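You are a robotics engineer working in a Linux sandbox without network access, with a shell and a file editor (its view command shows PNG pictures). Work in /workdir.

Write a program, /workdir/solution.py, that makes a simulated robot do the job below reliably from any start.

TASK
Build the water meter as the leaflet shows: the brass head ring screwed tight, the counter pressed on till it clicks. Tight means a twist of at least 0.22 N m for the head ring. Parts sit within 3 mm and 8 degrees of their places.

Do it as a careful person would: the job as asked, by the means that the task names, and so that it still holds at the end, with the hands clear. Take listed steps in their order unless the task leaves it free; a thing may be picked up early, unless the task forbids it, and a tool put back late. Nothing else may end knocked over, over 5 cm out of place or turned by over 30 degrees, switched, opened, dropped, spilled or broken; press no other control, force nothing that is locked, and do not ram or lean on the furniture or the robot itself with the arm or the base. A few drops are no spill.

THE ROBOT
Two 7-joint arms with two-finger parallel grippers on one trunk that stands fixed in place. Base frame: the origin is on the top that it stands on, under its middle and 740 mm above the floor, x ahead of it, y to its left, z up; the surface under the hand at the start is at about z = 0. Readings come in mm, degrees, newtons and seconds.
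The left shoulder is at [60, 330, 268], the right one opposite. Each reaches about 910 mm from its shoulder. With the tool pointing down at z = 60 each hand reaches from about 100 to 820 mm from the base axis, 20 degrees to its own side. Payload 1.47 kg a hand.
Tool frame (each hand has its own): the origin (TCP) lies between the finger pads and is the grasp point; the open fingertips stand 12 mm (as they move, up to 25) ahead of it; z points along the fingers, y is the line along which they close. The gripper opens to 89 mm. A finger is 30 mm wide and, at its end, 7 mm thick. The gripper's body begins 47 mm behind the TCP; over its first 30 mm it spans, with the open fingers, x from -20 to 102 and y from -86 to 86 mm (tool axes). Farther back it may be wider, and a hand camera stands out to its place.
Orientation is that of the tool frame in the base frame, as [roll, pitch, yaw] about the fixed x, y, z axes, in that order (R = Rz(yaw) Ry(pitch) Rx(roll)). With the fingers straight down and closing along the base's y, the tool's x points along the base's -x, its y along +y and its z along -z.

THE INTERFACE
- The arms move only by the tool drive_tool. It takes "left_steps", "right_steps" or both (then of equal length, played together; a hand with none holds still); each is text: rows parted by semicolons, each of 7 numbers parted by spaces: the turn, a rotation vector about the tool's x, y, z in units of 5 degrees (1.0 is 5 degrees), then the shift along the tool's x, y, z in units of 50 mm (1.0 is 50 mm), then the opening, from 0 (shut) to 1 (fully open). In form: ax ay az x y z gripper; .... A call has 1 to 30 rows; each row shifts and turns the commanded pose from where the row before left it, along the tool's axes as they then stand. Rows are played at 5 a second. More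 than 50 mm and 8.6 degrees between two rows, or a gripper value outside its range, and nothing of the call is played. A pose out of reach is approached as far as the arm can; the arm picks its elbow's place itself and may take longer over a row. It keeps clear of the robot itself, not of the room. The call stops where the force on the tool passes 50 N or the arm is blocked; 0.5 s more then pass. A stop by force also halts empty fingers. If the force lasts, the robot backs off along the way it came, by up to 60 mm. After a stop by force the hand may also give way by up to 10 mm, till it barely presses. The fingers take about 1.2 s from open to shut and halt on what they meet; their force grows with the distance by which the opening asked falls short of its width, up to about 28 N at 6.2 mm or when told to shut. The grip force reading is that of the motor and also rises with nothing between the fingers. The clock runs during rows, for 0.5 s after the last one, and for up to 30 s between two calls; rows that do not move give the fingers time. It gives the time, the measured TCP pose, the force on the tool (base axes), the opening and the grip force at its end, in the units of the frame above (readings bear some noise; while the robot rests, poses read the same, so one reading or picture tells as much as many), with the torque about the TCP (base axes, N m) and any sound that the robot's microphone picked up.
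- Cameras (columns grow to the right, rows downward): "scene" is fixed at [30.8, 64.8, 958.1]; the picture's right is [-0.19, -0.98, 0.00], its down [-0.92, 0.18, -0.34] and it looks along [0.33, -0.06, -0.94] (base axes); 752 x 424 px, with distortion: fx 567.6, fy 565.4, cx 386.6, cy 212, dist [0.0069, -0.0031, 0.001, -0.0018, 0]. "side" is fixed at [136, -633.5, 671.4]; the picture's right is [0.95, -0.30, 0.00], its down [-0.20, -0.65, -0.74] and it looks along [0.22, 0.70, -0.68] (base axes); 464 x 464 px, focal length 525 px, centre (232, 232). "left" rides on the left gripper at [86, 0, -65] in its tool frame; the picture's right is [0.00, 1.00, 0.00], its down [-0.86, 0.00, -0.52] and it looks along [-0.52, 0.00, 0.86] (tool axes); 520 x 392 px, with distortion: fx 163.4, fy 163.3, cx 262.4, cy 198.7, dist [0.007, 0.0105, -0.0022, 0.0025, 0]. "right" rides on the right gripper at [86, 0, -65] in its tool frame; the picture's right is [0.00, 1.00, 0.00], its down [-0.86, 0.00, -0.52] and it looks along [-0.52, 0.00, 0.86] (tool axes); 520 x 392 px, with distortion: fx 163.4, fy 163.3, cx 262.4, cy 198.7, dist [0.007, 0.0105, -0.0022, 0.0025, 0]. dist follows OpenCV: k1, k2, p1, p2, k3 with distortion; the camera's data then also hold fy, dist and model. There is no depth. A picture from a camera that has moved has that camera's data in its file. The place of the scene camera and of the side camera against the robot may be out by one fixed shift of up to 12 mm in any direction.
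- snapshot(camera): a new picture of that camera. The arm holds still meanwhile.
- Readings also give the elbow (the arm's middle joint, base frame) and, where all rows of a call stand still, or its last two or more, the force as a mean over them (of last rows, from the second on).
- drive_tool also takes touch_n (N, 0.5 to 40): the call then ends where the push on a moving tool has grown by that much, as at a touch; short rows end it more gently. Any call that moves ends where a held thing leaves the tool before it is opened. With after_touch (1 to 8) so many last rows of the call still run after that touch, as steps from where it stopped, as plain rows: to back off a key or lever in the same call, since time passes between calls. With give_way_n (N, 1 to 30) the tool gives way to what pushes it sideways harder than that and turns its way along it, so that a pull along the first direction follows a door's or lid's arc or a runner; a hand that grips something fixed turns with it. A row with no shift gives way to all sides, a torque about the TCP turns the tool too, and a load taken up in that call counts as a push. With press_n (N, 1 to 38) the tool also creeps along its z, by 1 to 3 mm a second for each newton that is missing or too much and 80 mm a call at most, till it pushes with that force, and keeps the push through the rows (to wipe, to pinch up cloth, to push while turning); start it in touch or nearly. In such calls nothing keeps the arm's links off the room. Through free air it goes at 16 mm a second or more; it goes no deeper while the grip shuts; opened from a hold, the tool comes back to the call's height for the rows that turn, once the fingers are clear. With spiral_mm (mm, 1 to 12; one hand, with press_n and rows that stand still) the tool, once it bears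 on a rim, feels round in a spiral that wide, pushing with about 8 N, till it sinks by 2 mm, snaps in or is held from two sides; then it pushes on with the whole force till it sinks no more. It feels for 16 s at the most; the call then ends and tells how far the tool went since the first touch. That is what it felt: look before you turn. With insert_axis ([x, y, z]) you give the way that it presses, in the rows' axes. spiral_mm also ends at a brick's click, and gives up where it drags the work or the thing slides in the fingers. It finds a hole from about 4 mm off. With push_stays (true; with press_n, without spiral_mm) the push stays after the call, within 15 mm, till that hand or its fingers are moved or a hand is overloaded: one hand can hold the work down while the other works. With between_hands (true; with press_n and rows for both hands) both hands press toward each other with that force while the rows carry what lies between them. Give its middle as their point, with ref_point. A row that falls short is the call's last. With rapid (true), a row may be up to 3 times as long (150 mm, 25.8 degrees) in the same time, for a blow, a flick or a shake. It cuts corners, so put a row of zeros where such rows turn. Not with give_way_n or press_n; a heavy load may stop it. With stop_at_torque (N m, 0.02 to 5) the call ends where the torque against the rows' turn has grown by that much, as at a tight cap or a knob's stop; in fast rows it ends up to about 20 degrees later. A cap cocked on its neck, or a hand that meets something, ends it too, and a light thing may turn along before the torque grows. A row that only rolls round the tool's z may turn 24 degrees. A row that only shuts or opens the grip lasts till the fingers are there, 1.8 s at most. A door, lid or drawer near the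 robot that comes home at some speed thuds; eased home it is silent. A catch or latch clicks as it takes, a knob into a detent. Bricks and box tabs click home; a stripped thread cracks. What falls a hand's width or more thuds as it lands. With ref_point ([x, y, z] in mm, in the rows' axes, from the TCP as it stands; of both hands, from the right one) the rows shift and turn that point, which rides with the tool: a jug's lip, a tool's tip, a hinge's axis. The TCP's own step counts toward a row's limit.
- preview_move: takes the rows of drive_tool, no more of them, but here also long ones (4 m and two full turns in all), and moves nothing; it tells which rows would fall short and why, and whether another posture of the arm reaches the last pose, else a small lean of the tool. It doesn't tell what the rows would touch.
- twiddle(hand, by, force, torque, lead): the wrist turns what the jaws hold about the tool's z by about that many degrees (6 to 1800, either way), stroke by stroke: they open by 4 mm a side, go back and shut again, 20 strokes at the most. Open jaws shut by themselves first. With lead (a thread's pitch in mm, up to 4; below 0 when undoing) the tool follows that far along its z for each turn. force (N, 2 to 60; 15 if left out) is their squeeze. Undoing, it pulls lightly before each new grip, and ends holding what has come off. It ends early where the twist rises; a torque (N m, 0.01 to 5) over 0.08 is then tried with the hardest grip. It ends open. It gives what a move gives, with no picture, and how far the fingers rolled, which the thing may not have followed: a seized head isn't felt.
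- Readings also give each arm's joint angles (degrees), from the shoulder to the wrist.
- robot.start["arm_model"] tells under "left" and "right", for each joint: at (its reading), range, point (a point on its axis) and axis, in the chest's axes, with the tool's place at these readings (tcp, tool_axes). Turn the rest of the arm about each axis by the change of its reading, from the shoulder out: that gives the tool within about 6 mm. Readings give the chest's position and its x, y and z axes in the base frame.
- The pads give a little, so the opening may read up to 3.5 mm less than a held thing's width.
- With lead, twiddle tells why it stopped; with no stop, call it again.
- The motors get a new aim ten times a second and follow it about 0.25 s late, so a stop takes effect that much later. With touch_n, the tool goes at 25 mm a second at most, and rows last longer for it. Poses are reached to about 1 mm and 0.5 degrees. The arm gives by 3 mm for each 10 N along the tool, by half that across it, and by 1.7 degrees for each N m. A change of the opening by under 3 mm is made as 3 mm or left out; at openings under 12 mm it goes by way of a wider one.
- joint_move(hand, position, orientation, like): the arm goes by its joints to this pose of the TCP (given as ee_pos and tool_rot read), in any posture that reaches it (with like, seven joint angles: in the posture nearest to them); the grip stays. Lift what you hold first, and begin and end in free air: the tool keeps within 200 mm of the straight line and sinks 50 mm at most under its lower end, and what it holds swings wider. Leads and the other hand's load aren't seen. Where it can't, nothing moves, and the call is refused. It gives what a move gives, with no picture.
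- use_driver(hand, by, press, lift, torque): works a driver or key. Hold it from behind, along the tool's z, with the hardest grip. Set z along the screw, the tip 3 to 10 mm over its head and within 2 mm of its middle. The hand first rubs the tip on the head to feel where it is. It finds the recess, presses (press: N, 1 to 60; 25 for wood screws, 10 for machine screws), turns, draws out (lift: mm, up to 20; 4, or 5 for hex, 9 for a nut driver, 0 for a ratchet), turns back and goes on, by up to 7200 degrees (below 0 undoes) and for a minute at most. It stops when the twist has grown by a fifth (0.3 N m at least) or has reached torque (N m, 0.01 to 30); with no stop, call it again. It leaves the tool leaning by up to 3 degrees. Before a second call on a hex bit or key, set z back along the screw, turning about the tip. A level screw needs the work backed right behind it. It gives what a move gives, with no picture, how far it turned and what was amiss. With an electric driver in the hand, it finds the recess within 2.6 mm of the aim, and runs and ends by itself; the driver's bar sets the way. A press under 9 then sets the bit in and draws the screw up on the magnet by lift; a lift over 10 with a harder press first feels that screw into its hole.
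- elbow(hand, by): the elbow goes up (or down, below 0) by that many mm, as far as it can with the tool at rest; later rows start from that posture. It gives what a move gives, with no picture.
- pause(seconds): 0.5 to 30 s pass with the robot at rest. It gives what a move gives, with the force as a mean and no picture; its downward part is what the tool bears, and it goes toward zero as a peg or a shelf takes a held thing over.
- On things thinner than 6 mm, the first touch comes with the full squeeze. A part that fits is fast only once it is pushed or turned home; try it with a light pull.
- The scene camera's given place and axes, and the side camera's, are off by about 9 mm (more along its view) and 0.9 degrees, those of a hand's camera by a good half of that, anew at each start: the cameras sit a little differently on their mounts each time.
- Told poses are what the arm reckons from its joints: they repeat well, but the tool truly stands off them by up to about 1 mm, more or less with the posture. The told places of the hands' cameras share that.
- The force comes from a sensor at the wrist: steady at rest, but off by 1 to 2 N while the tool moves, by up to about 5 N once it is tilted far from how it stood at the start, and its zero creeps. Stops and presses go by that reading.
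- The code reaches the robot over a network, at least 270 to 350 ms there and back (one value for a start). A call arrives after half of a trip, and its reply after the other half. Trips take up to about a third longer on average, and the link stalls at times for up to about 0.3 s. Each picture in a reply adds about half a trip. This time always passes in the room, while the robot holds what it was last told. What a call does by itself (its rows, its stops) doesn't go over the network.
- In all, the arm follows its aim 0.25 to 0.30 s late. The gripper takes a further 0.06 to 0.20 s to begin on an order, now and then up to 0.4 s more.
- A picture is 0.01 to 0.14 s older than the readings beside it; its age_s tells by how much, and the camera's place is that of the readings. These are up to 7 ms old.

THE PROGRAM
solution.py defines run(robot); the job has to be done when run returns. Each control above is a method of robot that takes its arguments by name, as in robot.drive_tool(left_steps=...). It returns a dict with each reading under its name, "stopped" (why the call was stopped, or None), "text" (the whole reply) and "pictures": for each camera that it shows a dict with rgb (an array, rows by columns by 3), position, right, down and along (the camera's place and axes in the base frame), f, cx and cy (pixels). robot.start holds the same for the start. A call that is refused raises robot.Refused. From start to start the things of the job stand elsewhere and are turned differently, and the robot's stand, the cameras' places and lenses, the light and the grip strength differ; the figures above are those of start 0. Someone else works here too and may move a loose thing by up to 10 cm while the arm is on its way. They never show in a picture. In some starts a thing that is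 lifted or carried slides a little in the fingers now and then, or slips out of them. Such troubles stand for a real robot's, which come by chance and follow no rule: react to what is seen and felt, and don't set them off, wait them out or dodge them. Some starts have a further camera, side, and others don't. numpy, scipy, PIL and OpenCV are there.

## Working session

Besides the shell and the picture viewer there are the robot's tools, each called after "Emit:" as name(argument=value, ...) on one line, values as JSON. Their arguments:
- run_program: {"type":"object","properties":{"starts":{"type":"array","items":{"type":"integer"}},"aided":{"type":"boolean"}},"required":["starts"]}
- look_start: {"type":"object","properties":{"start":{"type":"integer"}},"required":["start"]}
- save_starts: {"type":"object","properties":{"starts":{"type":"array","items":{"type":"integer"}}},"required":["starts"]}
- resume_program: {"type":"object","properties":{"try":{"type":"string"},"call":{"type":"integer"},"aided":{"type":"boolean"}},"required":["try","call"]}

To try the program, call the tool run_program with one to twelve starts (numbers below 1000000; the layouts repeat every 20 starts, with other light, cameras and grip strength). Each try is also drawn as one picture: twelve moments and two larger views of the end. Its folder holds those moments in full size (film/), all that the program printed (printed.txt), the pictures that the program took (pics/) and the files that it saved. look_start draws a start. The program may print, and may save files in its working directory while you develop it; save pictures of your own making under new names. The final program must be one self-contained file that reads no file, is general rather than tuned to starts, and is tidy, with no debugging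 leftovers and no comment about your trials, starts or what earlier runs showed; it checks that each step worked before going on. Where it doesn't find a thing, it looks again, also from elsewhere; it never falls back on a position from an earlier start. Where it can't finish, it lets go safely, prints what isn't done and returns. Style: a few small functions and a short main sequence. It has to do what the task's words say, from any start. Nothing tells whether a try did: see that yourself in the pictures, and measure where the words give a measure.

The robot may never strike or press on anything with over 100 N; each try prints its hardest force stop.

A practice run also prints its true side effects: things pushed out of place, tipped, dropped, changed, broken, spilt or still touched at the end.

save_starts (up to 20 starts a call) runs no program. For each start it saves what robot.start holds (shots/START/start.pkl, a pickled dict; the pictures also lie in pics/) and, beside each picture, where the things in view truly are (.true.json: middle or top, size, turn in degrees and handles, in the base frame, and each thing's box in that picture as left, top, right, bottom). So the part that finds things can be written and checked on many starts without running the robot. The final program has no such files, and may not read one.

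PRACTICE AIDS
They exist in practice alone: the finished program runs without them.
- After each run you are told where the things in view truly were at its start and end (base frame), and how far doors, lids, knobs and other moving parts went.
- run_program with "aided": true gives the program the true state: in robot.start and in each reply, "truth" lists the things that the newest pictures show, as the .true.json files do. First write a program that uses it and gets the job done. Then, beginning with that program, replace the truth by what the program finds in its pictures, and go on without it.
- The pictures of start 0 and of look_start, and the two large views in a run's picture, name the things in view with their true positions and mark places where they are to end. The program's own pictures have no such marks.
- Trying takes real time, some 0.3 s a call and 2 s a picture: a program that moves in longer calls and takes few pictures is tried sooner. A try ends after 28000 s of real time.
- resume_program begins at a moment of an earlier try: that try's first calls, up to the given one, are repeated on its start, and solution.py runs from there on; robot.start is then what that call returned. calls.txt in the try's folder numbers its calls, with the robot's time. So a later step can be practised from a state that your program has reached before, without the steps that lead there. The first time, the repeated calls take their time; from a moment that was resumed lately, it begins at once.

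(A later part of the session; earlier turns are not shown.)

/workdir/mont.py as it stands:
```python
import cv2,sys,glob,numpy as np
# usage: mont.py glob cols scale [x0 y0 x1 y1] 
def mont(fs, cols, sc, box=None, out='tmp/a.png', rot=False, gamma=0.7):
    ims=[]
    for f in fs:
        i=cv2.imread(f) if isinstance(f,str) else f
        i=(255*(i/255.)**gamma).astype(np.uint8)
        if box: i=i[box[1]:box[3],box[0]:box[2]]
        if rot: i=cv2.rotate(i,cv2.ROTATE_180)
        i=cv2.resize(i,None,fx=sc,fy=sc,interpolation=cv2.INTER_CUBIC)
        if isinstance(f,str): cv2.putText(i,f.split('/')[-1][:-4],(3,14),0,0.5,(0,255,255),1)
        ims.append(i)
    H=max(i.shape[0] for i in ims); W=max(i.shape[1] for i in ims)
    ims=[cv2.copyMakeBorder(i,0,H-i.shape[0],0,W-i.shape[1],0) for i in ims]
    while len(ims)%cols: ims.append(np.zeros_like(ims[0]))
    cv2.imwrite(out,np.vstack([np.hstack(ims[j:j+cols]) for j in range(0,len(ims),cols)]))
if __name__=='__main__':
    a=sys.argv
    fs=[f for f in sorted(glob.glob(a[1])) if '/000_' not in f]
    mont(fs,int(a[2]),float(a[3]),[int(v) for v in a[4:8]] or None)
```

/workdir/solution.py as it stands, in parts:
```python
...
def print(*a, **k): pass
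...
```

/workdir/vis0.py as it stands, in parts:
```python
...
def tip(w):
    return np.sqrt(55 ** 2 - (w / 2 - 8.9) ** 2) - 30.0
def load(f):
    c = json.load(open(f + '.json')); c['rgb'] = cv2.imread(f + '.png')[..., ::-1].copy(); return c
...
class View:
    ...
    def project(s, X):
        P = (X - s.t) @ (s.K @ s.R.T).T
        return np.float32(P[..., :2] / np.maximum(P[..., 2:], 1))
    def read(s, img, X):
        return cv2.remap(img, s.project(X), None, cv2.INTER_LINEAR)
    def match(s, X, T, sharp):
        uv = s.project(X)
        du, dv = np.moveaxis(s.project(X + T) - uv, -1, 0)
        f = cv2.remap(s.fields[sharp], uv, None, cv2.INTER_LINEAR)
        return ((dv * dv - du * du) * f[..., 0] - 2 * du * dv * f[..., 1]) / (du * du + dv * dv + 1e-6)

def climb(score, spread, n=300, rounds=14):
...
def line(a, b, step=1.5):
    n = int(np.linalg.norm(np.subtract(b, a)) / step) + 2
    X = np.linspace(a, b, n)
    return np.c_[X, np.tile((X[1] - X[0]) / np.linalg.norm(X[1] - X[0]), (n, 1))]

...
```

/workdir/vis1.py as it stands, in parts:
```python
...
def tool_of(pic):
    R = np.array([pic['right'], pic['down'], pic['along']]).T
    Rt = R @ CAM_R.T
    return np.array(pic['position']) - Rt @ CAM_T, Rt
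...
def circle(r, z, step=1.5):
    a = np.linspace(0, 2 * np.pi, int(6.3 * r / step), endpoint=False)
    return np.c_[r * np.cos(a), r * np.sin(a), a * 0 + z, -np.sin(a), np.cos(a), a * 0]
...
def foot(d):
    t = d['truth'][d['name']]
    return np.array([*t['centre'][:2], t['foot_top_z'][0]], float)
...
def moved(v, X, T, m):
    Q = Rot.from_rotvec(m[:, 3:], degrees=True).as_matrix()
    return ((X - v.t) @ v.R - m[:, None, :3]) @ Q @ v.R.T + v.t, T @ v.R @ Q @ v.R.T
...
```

View /workdir/tmp/a.png

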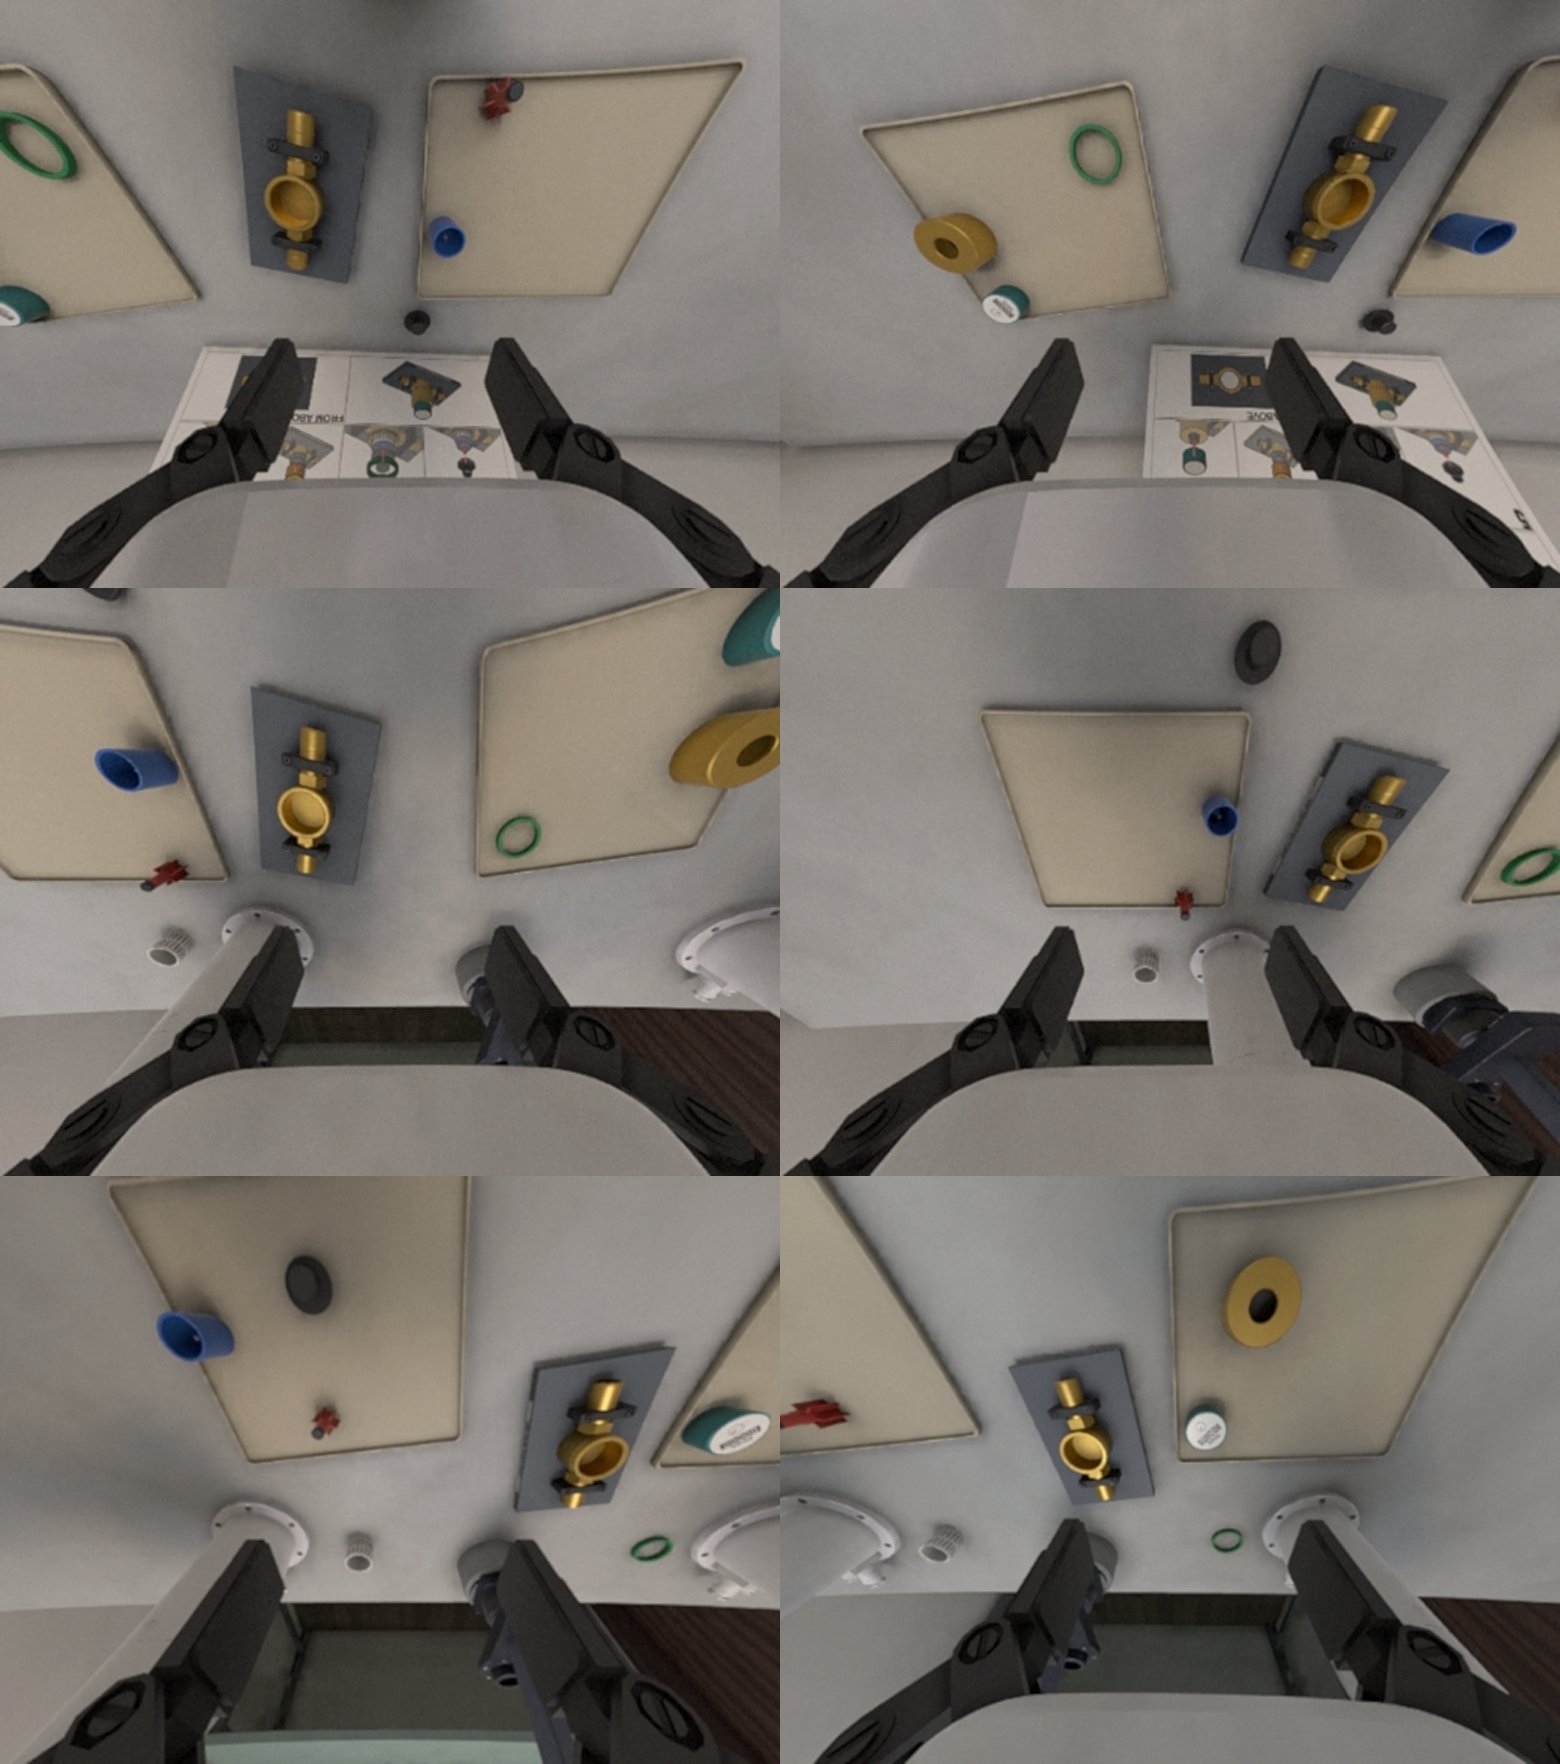

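Emit:
run_program(starts=[10,11,12,13,14,15,16,17,18,19], aided=true)

```text
start 10: the program ran to its end; ended at 73 s after 39 calls; force stops 0; side effects: none; picture: runs/027_start10/film.png
truly, at the start (base frame, mm): water meter body middle [279.0, -126.0, 22.0], turned 33.0 degrees; strainer basket middle [112.0, 89.0, 17.0], turned -54.0 degrees; measuring chamber middle [345.0, 196.0, 26.0], turned -2.0 degrees; impeller middle [266.0, 161.0, 29.0], turned -161.0 degrees; chamber cover middle [430.0, 51.0, 18.0], turned 33.0 degrees; sealing ring middle [162.0, -324.0, 4.0], turned 46.0 degrees; head ring middle [417.0, -473.0, 22.0], turned -58.0 degrees; counter middle [310.0, -351.0, 17.0], turned 67.0 degrees; water meter leaflet middle [592.0, -17.0, 133.0], turned -92.0 degrees; meter insert tray middle [336.0, 146.0, 6.0], turned -85.0 degrees; meter head tray middle [346.0, -391.0, 6.0], turned -84.0 degrees
truly, at the end (base frame, mm): water meter body middle [279.0, -126.0, 22.0], turned 33.0 degrees; strainer basket middle [112.0, 89.0, 17.0], turned -54.0 degrees; measuring chamber middle [345.0, 196.0, 26.0], turned -2.0 degrees; impeller middle [266.0, 161.0, 29.0], turned -161.0 degrees; chamber cover middle [430.0, 51.0, 18.0], turned 33.0 degrees; sealing ring middle [162.0, -324.0, 4.0], turned 46.0 degrees; head ring middle [417.0, -473.0, 22.0], turned -58.0 degrees; counter middle [310.0, -351.0, 17.0], turned 67.0 degrees; meter head tray middle [346.0, -391.0, 6.0], turned -84.0 degrees; meter insert tray middle [336.0, 146.0, 6.0], turned -85.0 degrees

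start 11: the program ran to its end; ended at 57 s after 35 calls; force stops 0; side effects: none; picture: runs/027_start11/film.png
truly, at the start (base frame, mm): water meter body middle [290.0, 9.0, 22.0], turned -165.0 degrees; strainer basket middle [250.0, 194.0, 22.0], turned 69.0 degrees; measuring chamber middle [345.0, 324.0, 26.0], turned -100.0 degrees; impeller middle [204.0, 234.0, 29.0], turned -10.0 degrees; chamber cover middle [329.0, 180.0, 18.0], turned -94.0 degrees; sealing ring middle [240.0, -321.0, 9.0], turned -76.0 degrees; head ring middle [385.0, -365.0, 22.0], turned 18.0 degrees; counter middle [363.0, -234.0, 17.0], turned -63.0 degrees; water meter leaflet middle [579.0, 24.0, 133.0], turned -90.0 degrees; meter insert tray middle [293.0, 238.0, 6.0], turned -94.0 degrees; meter head tray middle [302.0, -296.0, 6.0], turned -78.0 degrees
truly, at the end (base frame, mm): water meter body middle [290.0, 9.0, 22.0], turned -165.0 degrees; strainer basket middle [250.0, 194.0, 22.0], turned 69.0 degrees; measuring chamber middle [345.0, 324.0, 26.0], turned -100.0 degrees; impeller middle [204.0, 234.0, 29.0], turned -10.0 degrees; chamber cover middle [329.0, 180.0, 18.0], turned -94.0 degrees; sealing ring middle [240.0, -321.0, 9.0], turned -76.0 degrees; head ring middle [385.0, -365.0, 22.0], turned 18.0 degrees; counter middle [363.0, -234.0, 17.0], turned -63.0 degrees; meter head tray middle [302.0, -296.0, 6.0], turned -78.0 degrees; meter insert tray middle [293.0, 238.0, 6.0], turned -94.0 degrees

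start 12: the program ran to its end; ended at 79 s after 40 calls; force stops 0; side effects: none; picture: runs/027_start12/film.png
truly, at the start (base frame, mm): water meter body middle [293.0, -172.0, 22.0], turned -113.0 degrees; strainer basket middle [271.0, 190.0, 22.0], turned 39.0 degrees; measuring chamber middle [301.0, 28.0, 26.0], turned 113.0 degrees; impeller middle [264.0, 112.0, 29.0], turned -14.0 degrees; chamber cover middle [412.0, 52.0, 18.0], turned 50.0 degrees; sealing ring middle [145.0, -434.0, 4.0], turned -143.0 degrees; head ring middle [388.0, -381.0, 22.0], turned -172.0 degrees; counter middle [343.0, -462.0, 17.0], turned -13.0 degrees; meter insert tray middle [327.0, 82.0, 6.0], turned -100.0 degrees; meter head tray middle [320.0, -410.0, 6.0], turned -90.0 degrees; water meter leaflet middle [624.0, -251.0, 133.0], turned -90.0 degrees
truly, at the end (base frame, mm): water meter body middle [293.0, -172.0, 22.0], turned -113.0 degrees; strainer basket middle [271.0, 190.0, 22.0], turned 39.0 degrees; measuring chamber middle [301.0, 28.0, 26.0], turned 113.0 degrees; impeller middle [264.0, 112.0, 29.0], turned -14.0 degrees; chamber cover middle [412.0, 52.0, 18.0], turned 50.0 degrees; sealing ring middle [145.0, -434.0, 4.0], turned -143.0 degrees; head ring middle [388.0, -381.0, 22.0], turned -172.0 degrees; counter middle [343.0, -462.0, 17.0], turned -13.0 degrees; meter head tray middle [320.0, -410.0, 6.0], turned -90.0 degrees; water meter leaflet middle [624.0, -251.0, 133.0], turned -90.0 degrees

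start 13: the program ran to its end; ended at 60 s after 35 calls; force stops 0; side effects: none; picture: runs/027_start13/film.png
truly, at the start (base frame, mm): water meter body middle [288.0, -10.0, 22.0], turned -172.0 degrees; strainer basket middle [218.0, 203.0, 22.0], turned 90.0 degrees; measuring chamber middle [239.0, 303.0, 26.0], turned 99.0 degrees; impeller middle [168.0, 189.0, 29.0], turned -26.0 degrees; chamber cover middle [318.0, 132.0, 18.0], turned -139.0 degrees; sealing ring middle [93.0, -230.0, 4.0], turned 150.0 degrees; head ring middle [372.0, -279.0, 22.0], turned 84.0 degrees; counter middle [307.0, -323.0, 17.0], turned -86.0 degrees; meter insert tray middle [259.0, 217.0, 6.0], turned -93.0 degrees; water meter leaflet middle [551.0, -18.0, 133.0], turned -91.0 degrees; meter head tray middle [314.0, -280.0, 6.0], turned -86.0 degrees
truly, at the end (base frame, mm): water meter body middle [288.0, -10.0, 22.0], turned -172.0 degrees; strainer basket middle [218.0, 203.0, 22.0], turned 90.0 degrees; measuring chamber middle [239.0, 303.0, 26.0], turned 99.0 degrees; impeller middle [168.0, 189.0, 29.0], turned -26.0 degrees; chamber cover middle [318.0, 132.0, 18.0], turned -139.0 degrees; sealing ring middle [93.0, -230.0, 4.0], turned 150.0 degrees; head ring middle [372.0, -279.0, 22.0], turned 84.0 degrees; counter middle [307.0, -323.0, 17.0], turned -86.0 degrees; meter head tray middle [314.0, -280.0, 6.0], turned -86.0 degrees; meter insert tray middle [259.0, 217.0, 6.0], turned -93.0 degrees

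start 14: the program ran to its end; ended at 78 s after 41 calls; force stops 0; side effects: none; picture: runs/027_start14/film.png
truly, at the start (base frame, mm): water meter body middle [283.0, -121.0, 22.0], turned 146.0 degrees; strainer basket middle [49.0, 81.0, 17.0], turned 10.0 degrees; measuring chamber middle [265.0, 44.0, 26.0], turned -172.0 degrees; impeller middle [230.0, 210.0, 29.0], turned -90.0 degrees; chamber cover middle [272.0, 141.0, 18.0], turned -115.0 degrees; sealing ring middle [184.0, -364.0, 9.0], turned -118.0 degrees; head ring middle [298.0, -381.0, 22.0], turned 166.0 degrees; counter middle [314.0, -463.0, 17.0], turned -61.0 degrees; meter insert tray middle [296.0, 128.0, 6.0], turned -96.0 degrees; water meter leaflet middle [565.0, -145.0, 133.0], turned -89.0 degrees
truly, at the end (base frame, mm): water meter body middle [283.0, -121.0, 22.0], turned 146.0 degrees; strainer basket middle [49.0, 81.0, 17.0], turned 10.0 degrees; measuring chamber middle [265.0, 44.0, 26.0], turned -172.0 degrees; impeller middle [230.0, 210.0, 29.0], turned -90.0 degrees; chamber cover middle [272.0, 141.0, 18.0], turned -115.0 degrees; sealing ring middle [184.0, -364.0, 9.0], turned -118.0 degrees; head ring middle [298.0, -381.0, 22.0], turned 166.0 degrees; counter middle [314.0, -463.0, 17.0], turned -61.0 degrees; meter head tray middle [243.0, -370.0, 6.0], turned -88.0 degrees; meter insert tray middle [296.0, 128.0, 6.0], turned -96.0 degrees

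start 15: the program ran to its end; ended at 60 s after 36 calls; force stops 0; side effects: none; picture: runs/027_start15/film.png
truly, at the start (base frame, mm): water meter body middle [342.0, -33.0, 22.0], turned -29.0 degrees; strainer basket middle [103.0, 179.0, 17.0], turned 121.0 degrees; measuring chamber middle [315.0, 324.0, 26.0], turned -21.0 degrees; impeller middle [282.0, 239.0, 29.0], turned 80.0 degrees; chamber cover middle [317.0, 131.0, 18.0], turned 51.0 degrees; sealing ring middle [144.0, -231.0, 4.0], turned 143.0 degrees; head ring middle [393.0, -229.0, 22.0], turned 79.0 degrees; counter middle [314.0, -230.0, 17.0], turned -70.0 degrees; meter insert tray middle [334.0, 235.0, 6.0], turned -85.0 degrees; water meter leaflet middle [580.0, -30.0, 133.0], turned -92.0 degrees; meter head tray middle [320.0, -260.0, 6.0], turned -90.0 degrees
truly, at the end (base frame, mm): water meter body middle [342.0, -33.0, 22.0], turned -29.0 degrees; strainer basket middle [103.0, 179.0, 17.0], turned 121.0 degrees; measuring chamber middle [315.0, 324.0, 26.0], turned -21.0 degrees; impeller middle [282.0, 239.0, 29.0], turned 80.0 degrees; chamber cover middle [317.0, 131.0, 18.0], turned 51.0 degrees; sealing ring middle [144.0, -231.0, 4.0], turned 143.0 degrees; head ring middle [393.0, -229.0, 22.0], turned 79.0 degrees; counter middle [314.0, -230.0, 17.0], turned -70.0 degrees; meter head tray middle [320.0, -260.0, 6.0], turned -90.0 degrees; meter insert tray middle [334.0, 235.0, 6.0], turned -85.0 degrees

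start 16: the program ran to its end; ended at 60 s after 36 calls; force stops 0; side effects: none; picture: runs/027_start16/film.png
truly, at the start (base frame, mm): water meter body middle [228.0, -64.0, 22.0], turned -80.0 degrees; strainer basket middle [121.0, 173.0, 17.0], turned -99.0 degrees; measuring chamber middle [362.0, 243.0, 26.0], turned -165.0 degrees; impeller middle [221.0, 234.0, 29.0], turned -159.0 degrees; chamber cover middle [376.0, 144.0, 18.0], turned -83.0 degrees; sealing ring middle [199.0, -326.0, 9.0], turned -55.0 degrees; head ring middle [286.0, -220.0, 22.0], turned 92.0 degrees; counter middle [348.0, -384.0, 17.0], turned 50.0 degrees; water meter leaflet middle [567.0, -123.0, 133.0], turned -93.0 degrees; meter insert tray middle [296.0, 185.0, 6.0], turned -79.0 degrees; meter head tray middle [262.0, -314.0, 6.0], turned -81.0 degrees
truly, at the end (base frame, mm): water meter body middle [228.0, -64.0, 22.0], turned -80.0 degrees; strainer basket middle [121.0, 173.0, 17.0], turned -99.0 degrees; measuring chamber middle [362.0, 243.0, 26.0], turned -165.0 degrees; impeller middle [221.0, 234.0, 29.0], turned -159.0 degrees; chamber cover middle [376.0, 144.0, 18.0], turned -83.0 degrees; sealing ring middle [199.0, -326.0, 9.0], turned -55.0 degrees; head ring middle [286.0, -220.0, 22.0], turned 92.0 degrees; counter middle [348.0, -384.0, 17.0], turned 50.0 degrees; meter head tray middle [262.0, -314.0, 6.0], turned -81.0 degrees; meter insert tray middle [296.0, 185.0, 6.0], turned -79.0 degrees

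start 17: the program ran to its end; ended at 60 s after 36 calls; force stops 0; side effects: none; picture: runs/027_start17/film.png
truly, at the start (base frame, mm): water meter body middle [368.0, 8.0, 22.0], turned -177.0 degrees; strainer basket middle [251.0, 149.0, 22.0], turned -122.0 degrees; measuring chamber middle [312.0, 249.0, 26.0], turned 87.0 degrees; impeller middle [106.0, 216.0, 24.0], turned -96.0 degrees; chamber cover middle [440.0, 277.0, 15.0], turned -16.0 degrees; sealing ring middle [280.0, -188.0, 9.0], turned -105.0 degrees; head ring middle [370.0, -233.0, 22.0], turned 10.0 degrees; counter middle [291.0, -291.0, 17.0], turned -105.0 degrees; water meter leaflet middle [606.0, -62.0, 133.0], turned -97.0 degrees; meter insert tray middle [320.0, 220.0, 6.0], turned -90.0 degrees; meter head tray middle [312.0, -254.0, 6.0], turned -105.0 degrees
truly, at the end (base frame, mm): water meter body middle [368.0, 8.0, 22.0], turned -177.0 degrees; strainer basket middle [251.0, 149.0, 22.0], turned -122.0 degrees; measuring chamber middle [312.0, 249.0, 26.0], turned 87.0 degrees; impeller middle [106.0, 216.0, 24.0], turned -96.0 degrees; chamber cover middle [440.0, 277.0, 15.0], turned -16.0 degrees; sealing ring middle [280.0, -188.0, 9.0], turned -105.0 degrees; head ring middle [370.0, -233.0, 22.0], turned 10.0 degrees; counter middle [291.0, -291.0, 17.0], turned -105.0 degrees; meter head tray middle [312.0, -254.0, 6.0], turned -105.0 degrees; meter insert tray middle [320.0, 220.0, 6.0], turned -90.0 degrees

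start 18: the program ran to its end; ended at 60 s after 36 calls; force stops 0; side effects: none; picture: runs/027_start18/film.png
truly, at the start (base frame, mm): water meter body middle [193.0, -70.0, 22.0], turned 115.0 degrees; strainer basket middle [94.0, 116.0, 17.0], turned -28.0 degrees; measuring chamber middle [314.0, 240.0, 26.0], turned 178.0 degrees; impeller middle [222.0, 172.0, 29.0], turned 20.0 degrees; chamber cover middle [385.0, 39.0, 13.0], turned -164.0 degrees; sealing ring middle [211.0, -286.0, 9.0], turned -82.0 degrees; head ring middle [302.0, -278.0, 22.0], turned -82.0 degrees; counter middle [301.0, -353.0, 17.0], turned -107.0 degrees; water meter leaflet middle [540.0, -15.0, 133.0], turned -88.0 degrees; meter insert tray middle [294.0, 197.0, 6.0], turned -95.0 degrees; meter head tray middle [266.0, -334.0, 6.0], turned -82.0 degrees
truly, at the end (base frame, mm): water meter body middle [193.0, -70.0, 22.0], turned 115.0 degrees; strainer basket middle [94.0, 116.0, 17.0], turned -28.0 degrees; measuring chamber middle [314.0, 240.0, 26.0], turned 178.0 degrees; impeller middle [222.0, 172.0, 29.0], turned 20.0 degrees; chamber cover middle [385.0, 39.0, 13.0], turned -164.0 degrees; sealing ring middle [211.0, -286.0, 9.0], turned -82.0 degrees; head ring middle [302.0, -278.0, 22.0], turned -82.0 degrees; counter middle [301.0, -353.0, 17.0], turned -107.0 degrees; meter head tray middle [266.0, -334.0, 6.0], turned -82.0 degrees; meter insert tray middle [294.0, 197.0, 6.0], turned -95.0 degrees

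start 19: the program ran to its end; ended at 61 s after 36 calls; force stops 0; side effects: none; picture: runs/027_start19/film.png
truly, at the start (base frame, mm): water meter body middle [326.0, -20.0, 22.0], turned 147.0 degrees; strainer basket middle [164.0, 310.0, 22.0], turned 145.0 degrees; measuring chamber middle [359.0, 215.0, 21.0], turned -7.0 degrees; impeller middle [178.0, 231.0, 29.0], turned 24.0 degrees; chamber cover middle [285.0, 139.0, 18.0], turned 84.0 degrees; sealing ring middle [76.0, -188.0, 4.0], turned 31.0 degrees; head ring middle [284.0, -301.0, 22.0], turned -85.0 degrees; counter middle [337.0, -367.0, 17.0], turned -86.0 degrees; water meter leaflet middle [570.0, -123.0, 133.0], turned -88.0 degrees; meter head tray middle [311.0, -281.0, 6.0], turned -81.0 degrees; meter insert tray middle [236.0, 217.0, 6.0], turned -94.0 degrees
truly, at the end (base frame, mm): water meter body middle [326.0, -20.0, 22.0], turned 147.0 degrees; strainer basket middle [164.0, 310.0, 22.0], turned 145.0 degrees; measuring chamber middle [359.0, 215.0, 21.0], turned -7.0 degrees; impeller middle [178.0, 231.0, 29.0], turned 24.0 degrees; chamber cover middle [285.0, 139.0, 18.0], turned 84.0 degrees; sealing ring middle [76.0, -188.0, 4.0], turned 31.0 degrees; head ring middle [284.0, -301.0, 22.0], turned -85.0 degrees; counter middle [337.0, -367.0, 17.0], turned -86.0 degrees; meter head tray middle [311.0, -281.0, 6.0], turned -81.0 degrees; meter insert tray middle [236.0, 217.0, 6.0], turned -94.0 degrees
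```

```bash
cd /workdir && cat > td.py <<'E'
from vis1 import *
import matplotlib
E
python -c "import matplotlib" ; cat > surv.py <<'E'
from vis1 import *
M_,SH,_=pickle.load(open('tmp/fit.pkl','rb'))
FINGER=[((-11,.15,-2.4),(11,.15,-2.4)),((-14.5,.15,-30),(-14.5,.15,-5)),((15.5,7.05,-4.5),(15.5,7.05,-14)),((15.2,2.5,-3),(15.2,5.5,-3))]
def fe(w):
    E=np.vstack([line(a,b,1.5 if i<3 else .3) for i,(a,b) in enumerate(FINGER)])+[0,w/2,tip(w),0,0,0]
    return np.vstack([E,E*[1,-1,1,1,-1,1]])
def calib(pics,ws):
    V=[View(p) for p in pics]; E=[]
    for p,w in zip(pics,ws):
        t,R=tool_of(p); e=fe(w); E.append((e[:,:3]@R.T+t,e[:,3:]@R.T))
    def score(m,sharp):
        return sum(v.match(*moved(v,X,T,m),sharp).mean(1) for v,(X,T) in zip(V,E))/len(V)-0.01*((m[:,3:]/0.3)**2).sum(1)
    return climb(score,[4,4,6,.3,.3,.3],rounds=20)
def survey(s):
    return [d for d in pickle.load(open(f'runs/0{26 if s<10 else 27}_start{s}/data.pkl','rb')) if d['side']!='scene']
def truths(s):
    T={}
    for d in pickle.load(open(f'runs/0{26 if s<10 else 27}_start{s}/data.pkl','rb')): T.update(d['truth'])
    return {n:np.array([*t['centre'][:2],t['foot_top_z'][0]],float) for n,t in T.items()}
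if __name__=='__main__':
    M={}
    for s in range(20):
        D=survey(s)
        for side in ('left','right'):
            G=[d for d in D if d['side']==side]
            ms=np.array([[*m,q] for m,q in (calib([d['pic']],[d['w']]) for d in G)])
            M[s,side]=np.median(ms[:,:6],0)
            print(s,side,round(G[0]['pic']['f']),M[s,side],'dev',np.abs(ms[:,:3]-M[s,side][:3]).max(1),ms[:,6].min().round(1))
    pickle.dump(M,open('tmp/smounts.pkl','wb'))
E
python surv.py
```

```text
0 left 163 [-1.33 -1.65 -3.76 -0.06 -0.12 -0.16] dev [0.07 0.05 0.13 0.18] 2.9
0 right 163 [-0.52  4.38 -2.34 -0.13 -0.18  0.79] dev [0.16 0.08 0.08 0.25] 3.2
1 left 163 [-0.64  5.15 -6.56  0.07  0.23  0.15] dev [0.04 0.06 0.19 0.05] 2.9
1 right 163 [ 6.23 -0.87 -6.95  0.11 -0.11  0.03] dev [0.11 0.36 0.14 0.23] 3.2
2 left 163 [ 3.95  6.37 -0.69 -0.02 -0.05 -0.35] dev [0.09 0.1  0.04 0.15] 2.9
2 right 163 [-2.76  2.28 11.39 -0.14 -0.24  0.21] dev [0.04 0.06 0.04 0.08] 2.8
3 left 163 [ 2.18 -6.74  0.52  0.13  0.32 -0.05] dev [0.06 0.04 0.21 0.1 ] 2.6
3 right 163 [-0.43 -1.55 -6.07 -0.09 -0.01  0.22] dev [0.06 0.06 0.23 0.19] 3.1
4 left 163 [-1.51 -3.64 -0.62  0.04  0.18  0.28] dev [0.04 0.23 0.32 0.04] 2.9
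4 right 163 [-2.22 -6.13  8.61 -0.05 -0.04  0.28] dev [0.17 0.17 0.04 0.13] 2.7
5 left 163 [ 1.26  0.06  3.64 -0.1   0.15  0.08] dev [0.09 0.07 0.12 0.37] 3.5
5 right 163 [ 1.8   1.11 -5.86 -0.22  0.05 -0.2 ] dev [0.23 0.23 0.27 0.36] 3.7
6 left 163 [ 1.43 -1.36 11.59 -0.02  0.02  0.04] dev [0.13 0.04 0.38 0.04] 2.9
6 right 163 [-7.04  3.89  1.51 -0.14 -0.39 -0.27] dev [0.07 0.16 0.17 0.21] 3.0
7 left 163 [ 0.57 -1.17  1.5  -0.26  0.17  0.02] dev [0.23 0.15 0.29 0.08] 3.4
7 right 163 [-0.8   1.24 10.97 -0.26  0.09  0.1 ] dev [0.07 0.16 0.33 0.18] 3.0
8 left 163 [-0.56  2.46  9.38 -0.18 -0.14  0.32] dev [0.03 0.06 0.45 0.07] 2.7
8 right 163 [ 2.87 -1.75 -1.36 -0.25  0.03 -0.55] dev [0.07 0.03 0.42 0.13] 3.4
9 left 163 [ 1.49 -0.6  -1.67 -0.12  0.16  0.14] dev [0.05 0.11 0.1  0.22] 3.5
9 right 163 [ 2.99 -4.53 -0.7   0.13  0.2   0.48] dev [0.04 0.16 0.21 0.03] 3.1
10 left 163 [ 5.13 -0.63 -1.81 -0.48  0.18  0.18] dev [0.09 0.02 0.13 0.07] 3.5
10 right 163 [ 1.13 -0.97  4.06 -0.11 -0.12 -0.63] dev [0.08 0.24 0.25 0.03] 3.0
11 left 163 [ 3.01  1.03 10.69 -0.32 -0.05 -0.15] dev [0.2  0.12 0.19 0.07] 2.7
11 right 163 [-0.39 -6.97  8.89  0.05 -0.34 -0.22] dev [0.09 0.07 0.14 0.19] 2.3
12 left 163 [-3.67 -2.16  5.75 -0.22  0.28 -0.07] dev [0.09 0.02 0.06 0.02] 2.7
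12 right 163 [ 4.81  2.79  1.14 -0.15 -0.08 -0.33] dev [0.09 0.08 0.45 0.24] 2.6
13 left 163 [ 0.63 -1.89  5.55 -0.11  0.21 -0.2 ] dev [0.23 0.57 0.1  0.1 ] 3.5
13 right 163 [ 1.26  2.48  5.54 -0.13 -0.   -0.52] dev [0.07 0.11 0.07 0.28] 2.7
14 left 163 [ 4.48  2.43  7.36 -0.2   0.25  0.11] dev [0.16 0.11 0.33 0.15] 3.7
14 right 163 [ 1.22  0.63 -1.5   0.02 -0.07 -0.17] dev [0.19 0.22 0.23 0.05] 2.5
15 left 163 [ 5.56 -4.56 -3.84 -0.35  0.16 -0.06] dev [0.23 0.2  0.17 0.05] 3.2
15 right 163 [-7.21 -2.12 13.55 -0.28 -0.17  0.27] dev [0.3  0.18 0.38 0.18] 3.8
16 left 163 [ 4.47 -3.77 -1.1   0.03  0.09 -0.03] dev [0.03 0.27 0.09 0.05] 2.3
16 right 163 [ -0.37  -5.19 -11.12  -0.05   0.07   0.06] dev [0.3  0.24 0.18 0.17] 2.5
17 left 163 [-1.22 -1.12  3.62 -0.23 -0.04 -0.1 ] dev [0.06 0.1  0.66 0.36] 3.5
17 right 163 [-2.21 -4.48  9.13  0.04  0.04  0.6 ] dev [0.1  0.08 0.08 0.08] 2.1
18 left 163 [-0.26  0.81  7.28 -0.04 -0.23 -0.62] dev [0.08 0.09 0.24 0.31] 2.8
18 right 163 [-2.09 -3.79  1.24 -0.33  0.01 -0.  ] dev [0.11 0.21 0.31 0.11] 3.3
19 left 163 [ 3.1   1.26  3.11 -0.21 -0.08 -0.65] dev [0.08 0.35 0.22 0.06] 3.2
19 right 163 [ 0.48  3.35  4.09 -0.19  0.15  0.32] dev [0.1  0.24 0.22 0.11] 3.3Traceback (most recent call last):
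  File "<string>", line 1, in <module>
    import matplotlib
ModuleNotFoundError: No module named 'matplotlib'
```

```bash
cd /workdir && cat > td.py <<'E'
from surv import *
M=pickle.load(open('tmp/smounts.pkl','rb'))
def ring(r,z): return circle(r,z,3)[:,:3]
def side(r,z,eye):
    C=ring(r,z); return C[((eye-C)[:,:2]*C[:,:2]).sum(1)>0.5*r*np.hypot(*eye[:2])]
P={'body':('water meter body',lambda e:np.r_[ring(21.7,44),ring(15,44)]),
'plate':('water meter body',lambda e:ring(42,8)),
'strainer':('strainer basket',lambda e:side(18,18,e)),'strainer top':('strainer basket',lambda e:ring(17.3,33)),'strainer in':('strainer basket',lambda e:ring(10,33)),
'chamber':('measuring chamber',lambda e:np.r_[side(15,20,e),ring(12,41)]),
'impeller':('impeller',lambda e:np.r_[ring(4,10),ring(3,25)]),'cap':('impeller',lambda e:ring(2,46)),
'cover':('chamber cover',lambda e:np.r_[ring(14,9),ring(6,25)]),
'seal':('sealing ring',lambda e:ring(21.5,6)),
'head':('head ring',lambda e:np.r_[ring(20,34),side(27,17,e)]),'hole':('head ring',lambda e:ring(5,34)),
'label':('counter',lambda e:ring(16,24)),'teal':('counter',lambda e:side(21.5,14,e)),
'tray':('meter insert tray',lambda e:ring(70,5))}
out={k:[] for k in P}; W=[]
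for s in range(20):
    T=truths(s); D=survey(s)
    for d in D: d['v']=View(d['pic'],M[s,d['side']])
    for sd in ('left','right'):
        px=np.concatenate([d['v'].rgb[:460:6,::6].reshape(-1,3) for d in D if d['side']==sd])
        L=np.log(np.maximum(px,0)+4); c=L-L.mean(1,keepdims=True)
        m=np.zeros(3)
        for r in (.2,.12,.08,.05,.04,.03,.03): m=np.median(c[np.linalg.norm(c-m,axis=1)<r],0)
        W.append([*m,*[np.median(d['v'].rgb[:460]) for d in D if d['side']==sd]])
        for d in D:
            if d['side']!=sd: continue
            v=d['v']; L=np.log(np.maximum(v.rgb,0)+4)-m; L-=np.median(L[:460,:,1])
            for k,(n,f) in P.items():
                if n not in T: continue
                X=f(v.t-T[n])+T[n]
                if len(X)<3: continue
                uv=v.project(X)
                if uv.min()<10 or uv[:,0].max()>1030 or uv[:,1].max()>430: continue
                l=np.median(v.read(np.float32(L),X[None])[0],0)
                out[k].append([l[1],l[0]-l[1],l[2]-l[1]])
for k,o in out.items():
    print(k,len(o),np.percentile(o,[3,50,97],axis=0).T.round(2).tolist())
print(np.array(W)[::3])
E
python td.py
```

```text
body 92 [[-0.82, -0.35, 0.24], [0.17, 0.24, 0.37], [-1.14, -0.73, -0.58]]
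plate 101 [[-0.88, -0.68, -0.48], [-0.06, -0.01, 0.12], [-0.55, -0.17, 0.08]]
strainer 54 [[-0.31, -0.16, 0.0], [0.0, 0.04, 0.06], [-0.09, -0.06, -0.01]]
strainer top 45 [[0.03, 0.25, 0.38], [-0.0, 0.01, 0.04], [-0.04, -0.01, 0.01]]
strainer in 46 [[-0.46, -0.25, -0.05], [0.0, 0.01, 0.03], [-0.04, -0.01, 0.01]]
chamber 85 [[-1.52, -1.1, -0.86], [-0.87, -0.64, -0.38], [0.5, 0.67, 0.82]]
impeller 76 [[-1.8, -1.43, -1.01], [0.63, 1.04, 1.33], [-0.22, -0.15, -0.07]]
cap 67 [[-1.4, -1.0, -0.52], [-0.03, 0.01, 0.72], [-0.07, 0.06, 0.09]]
cover 67 [[-1.43, -1.23, -0.78], [-0.01, 0.01, 0.06], [-0.03, 0.03, 0.06]]
seal 58 [[-0.88, -0.53, -0.2], [-0.93, -0.61, -0.47], [-0.59, -0.43, -0.35]]
head 55 [[-0.46, -0.23, 0.27], [0.2, 0.24, 0.26], [-0.87, -0.78, -0.73]]
hole 72 [[-2.96, -1.45, -0.93], [0.01, 0.29, 0.45], [-1.47, -0.81, -0.07]]
label 80 [[0.12, 0.38, 0.56], [-0.04, 0.0, 0.02], [-0.04, -0.02, 0.01]]
teal 86 [[-1.07, -0.85, -0.51], [-0.65, -0.51, -0.19], [-0.11, -0.05, -0.0]]
tray 87 [[-0.08, 0.12, 0.22], [0.05, 0.06, 0.07], [-0.14, -0.12, -0.1]]
[[  0.05  -0.01  -0.04  99.6  105.31  93.96  87.93]
 [  0.04  -0.01  -0.03  94.48 108.73  96.53  98.89]
 [  0.05  -0.01  -0.05 123.09 112.24 102.81 109.2 ]
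 [  0.11  -0.02  -0.08  83.72  94.16  79.37  78.62]
 [  0.04   0.    -0.05 101.73 105.69 104.64  96.16]
 [  0.06  -0.    -0.06  91.81 103.3   81.01  90.01]
 [ -0.01  -0.     0.01 105.01  98.54  92.89 112.28]
 [  0.05   0.    -0.05  96.85  98.37  88.88  97.39]
 [  0.01  -0.01  -0.    92.76  89.78  90.4   82.62]
 [  0.03  -0.01  -0.02 113.99 124.11 102.79 116.3 ]
 [ -0.    -0.02   0.02 122.37 138.49 120.99 122.57]
 [  0.01  -0.02   0.01 106.92 101.78  89.46  99.54]
 [  0.02  -0.02  -0.   136.79 123.89 117.52 109.96]
 [  0.02  -0.01  -0.01 108.8  126.82 111.08 111.12]]
```

```bash
cd /workdir && python - <<'E'
from vis1 import *
from mont import mont
D=pickle.load(open('runs/025_start11/data.pkl','rb'))+pickle.load(open('runs/025_start3/data.pkl','rb'))
ims=[]
for d in D:
    if d['name'] in ('impeller','chamber cover') and d['name'] in d['truth']:
        v=View(d['pic']); u=v.project(foot(d)+[0,0,22]).astype(int)
        ims.append(np.uint8(np.clip(v.rgb[max(0,u[1]-65):u[1]+65,u[0]-65:u[0]+65,::-1],0,255)))
mont(ims[:12],6,2,gamma=.5)
E
ls runs/006_start11/pics | grep left.png | head -40 | tr '\n' ' '
```

```text
000_left.png 011_left.png 015_left.png 019_left.png 024_left.png 029_left.png 037_left.png 041_left.png 045_left.png 050_left.png 055_left.png 063_left.png 067_left.png 071_left.png 076_left.png 081_left.png 089_left.png 093_left.png 096_left.png 101_left.png 105_left.png 
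```

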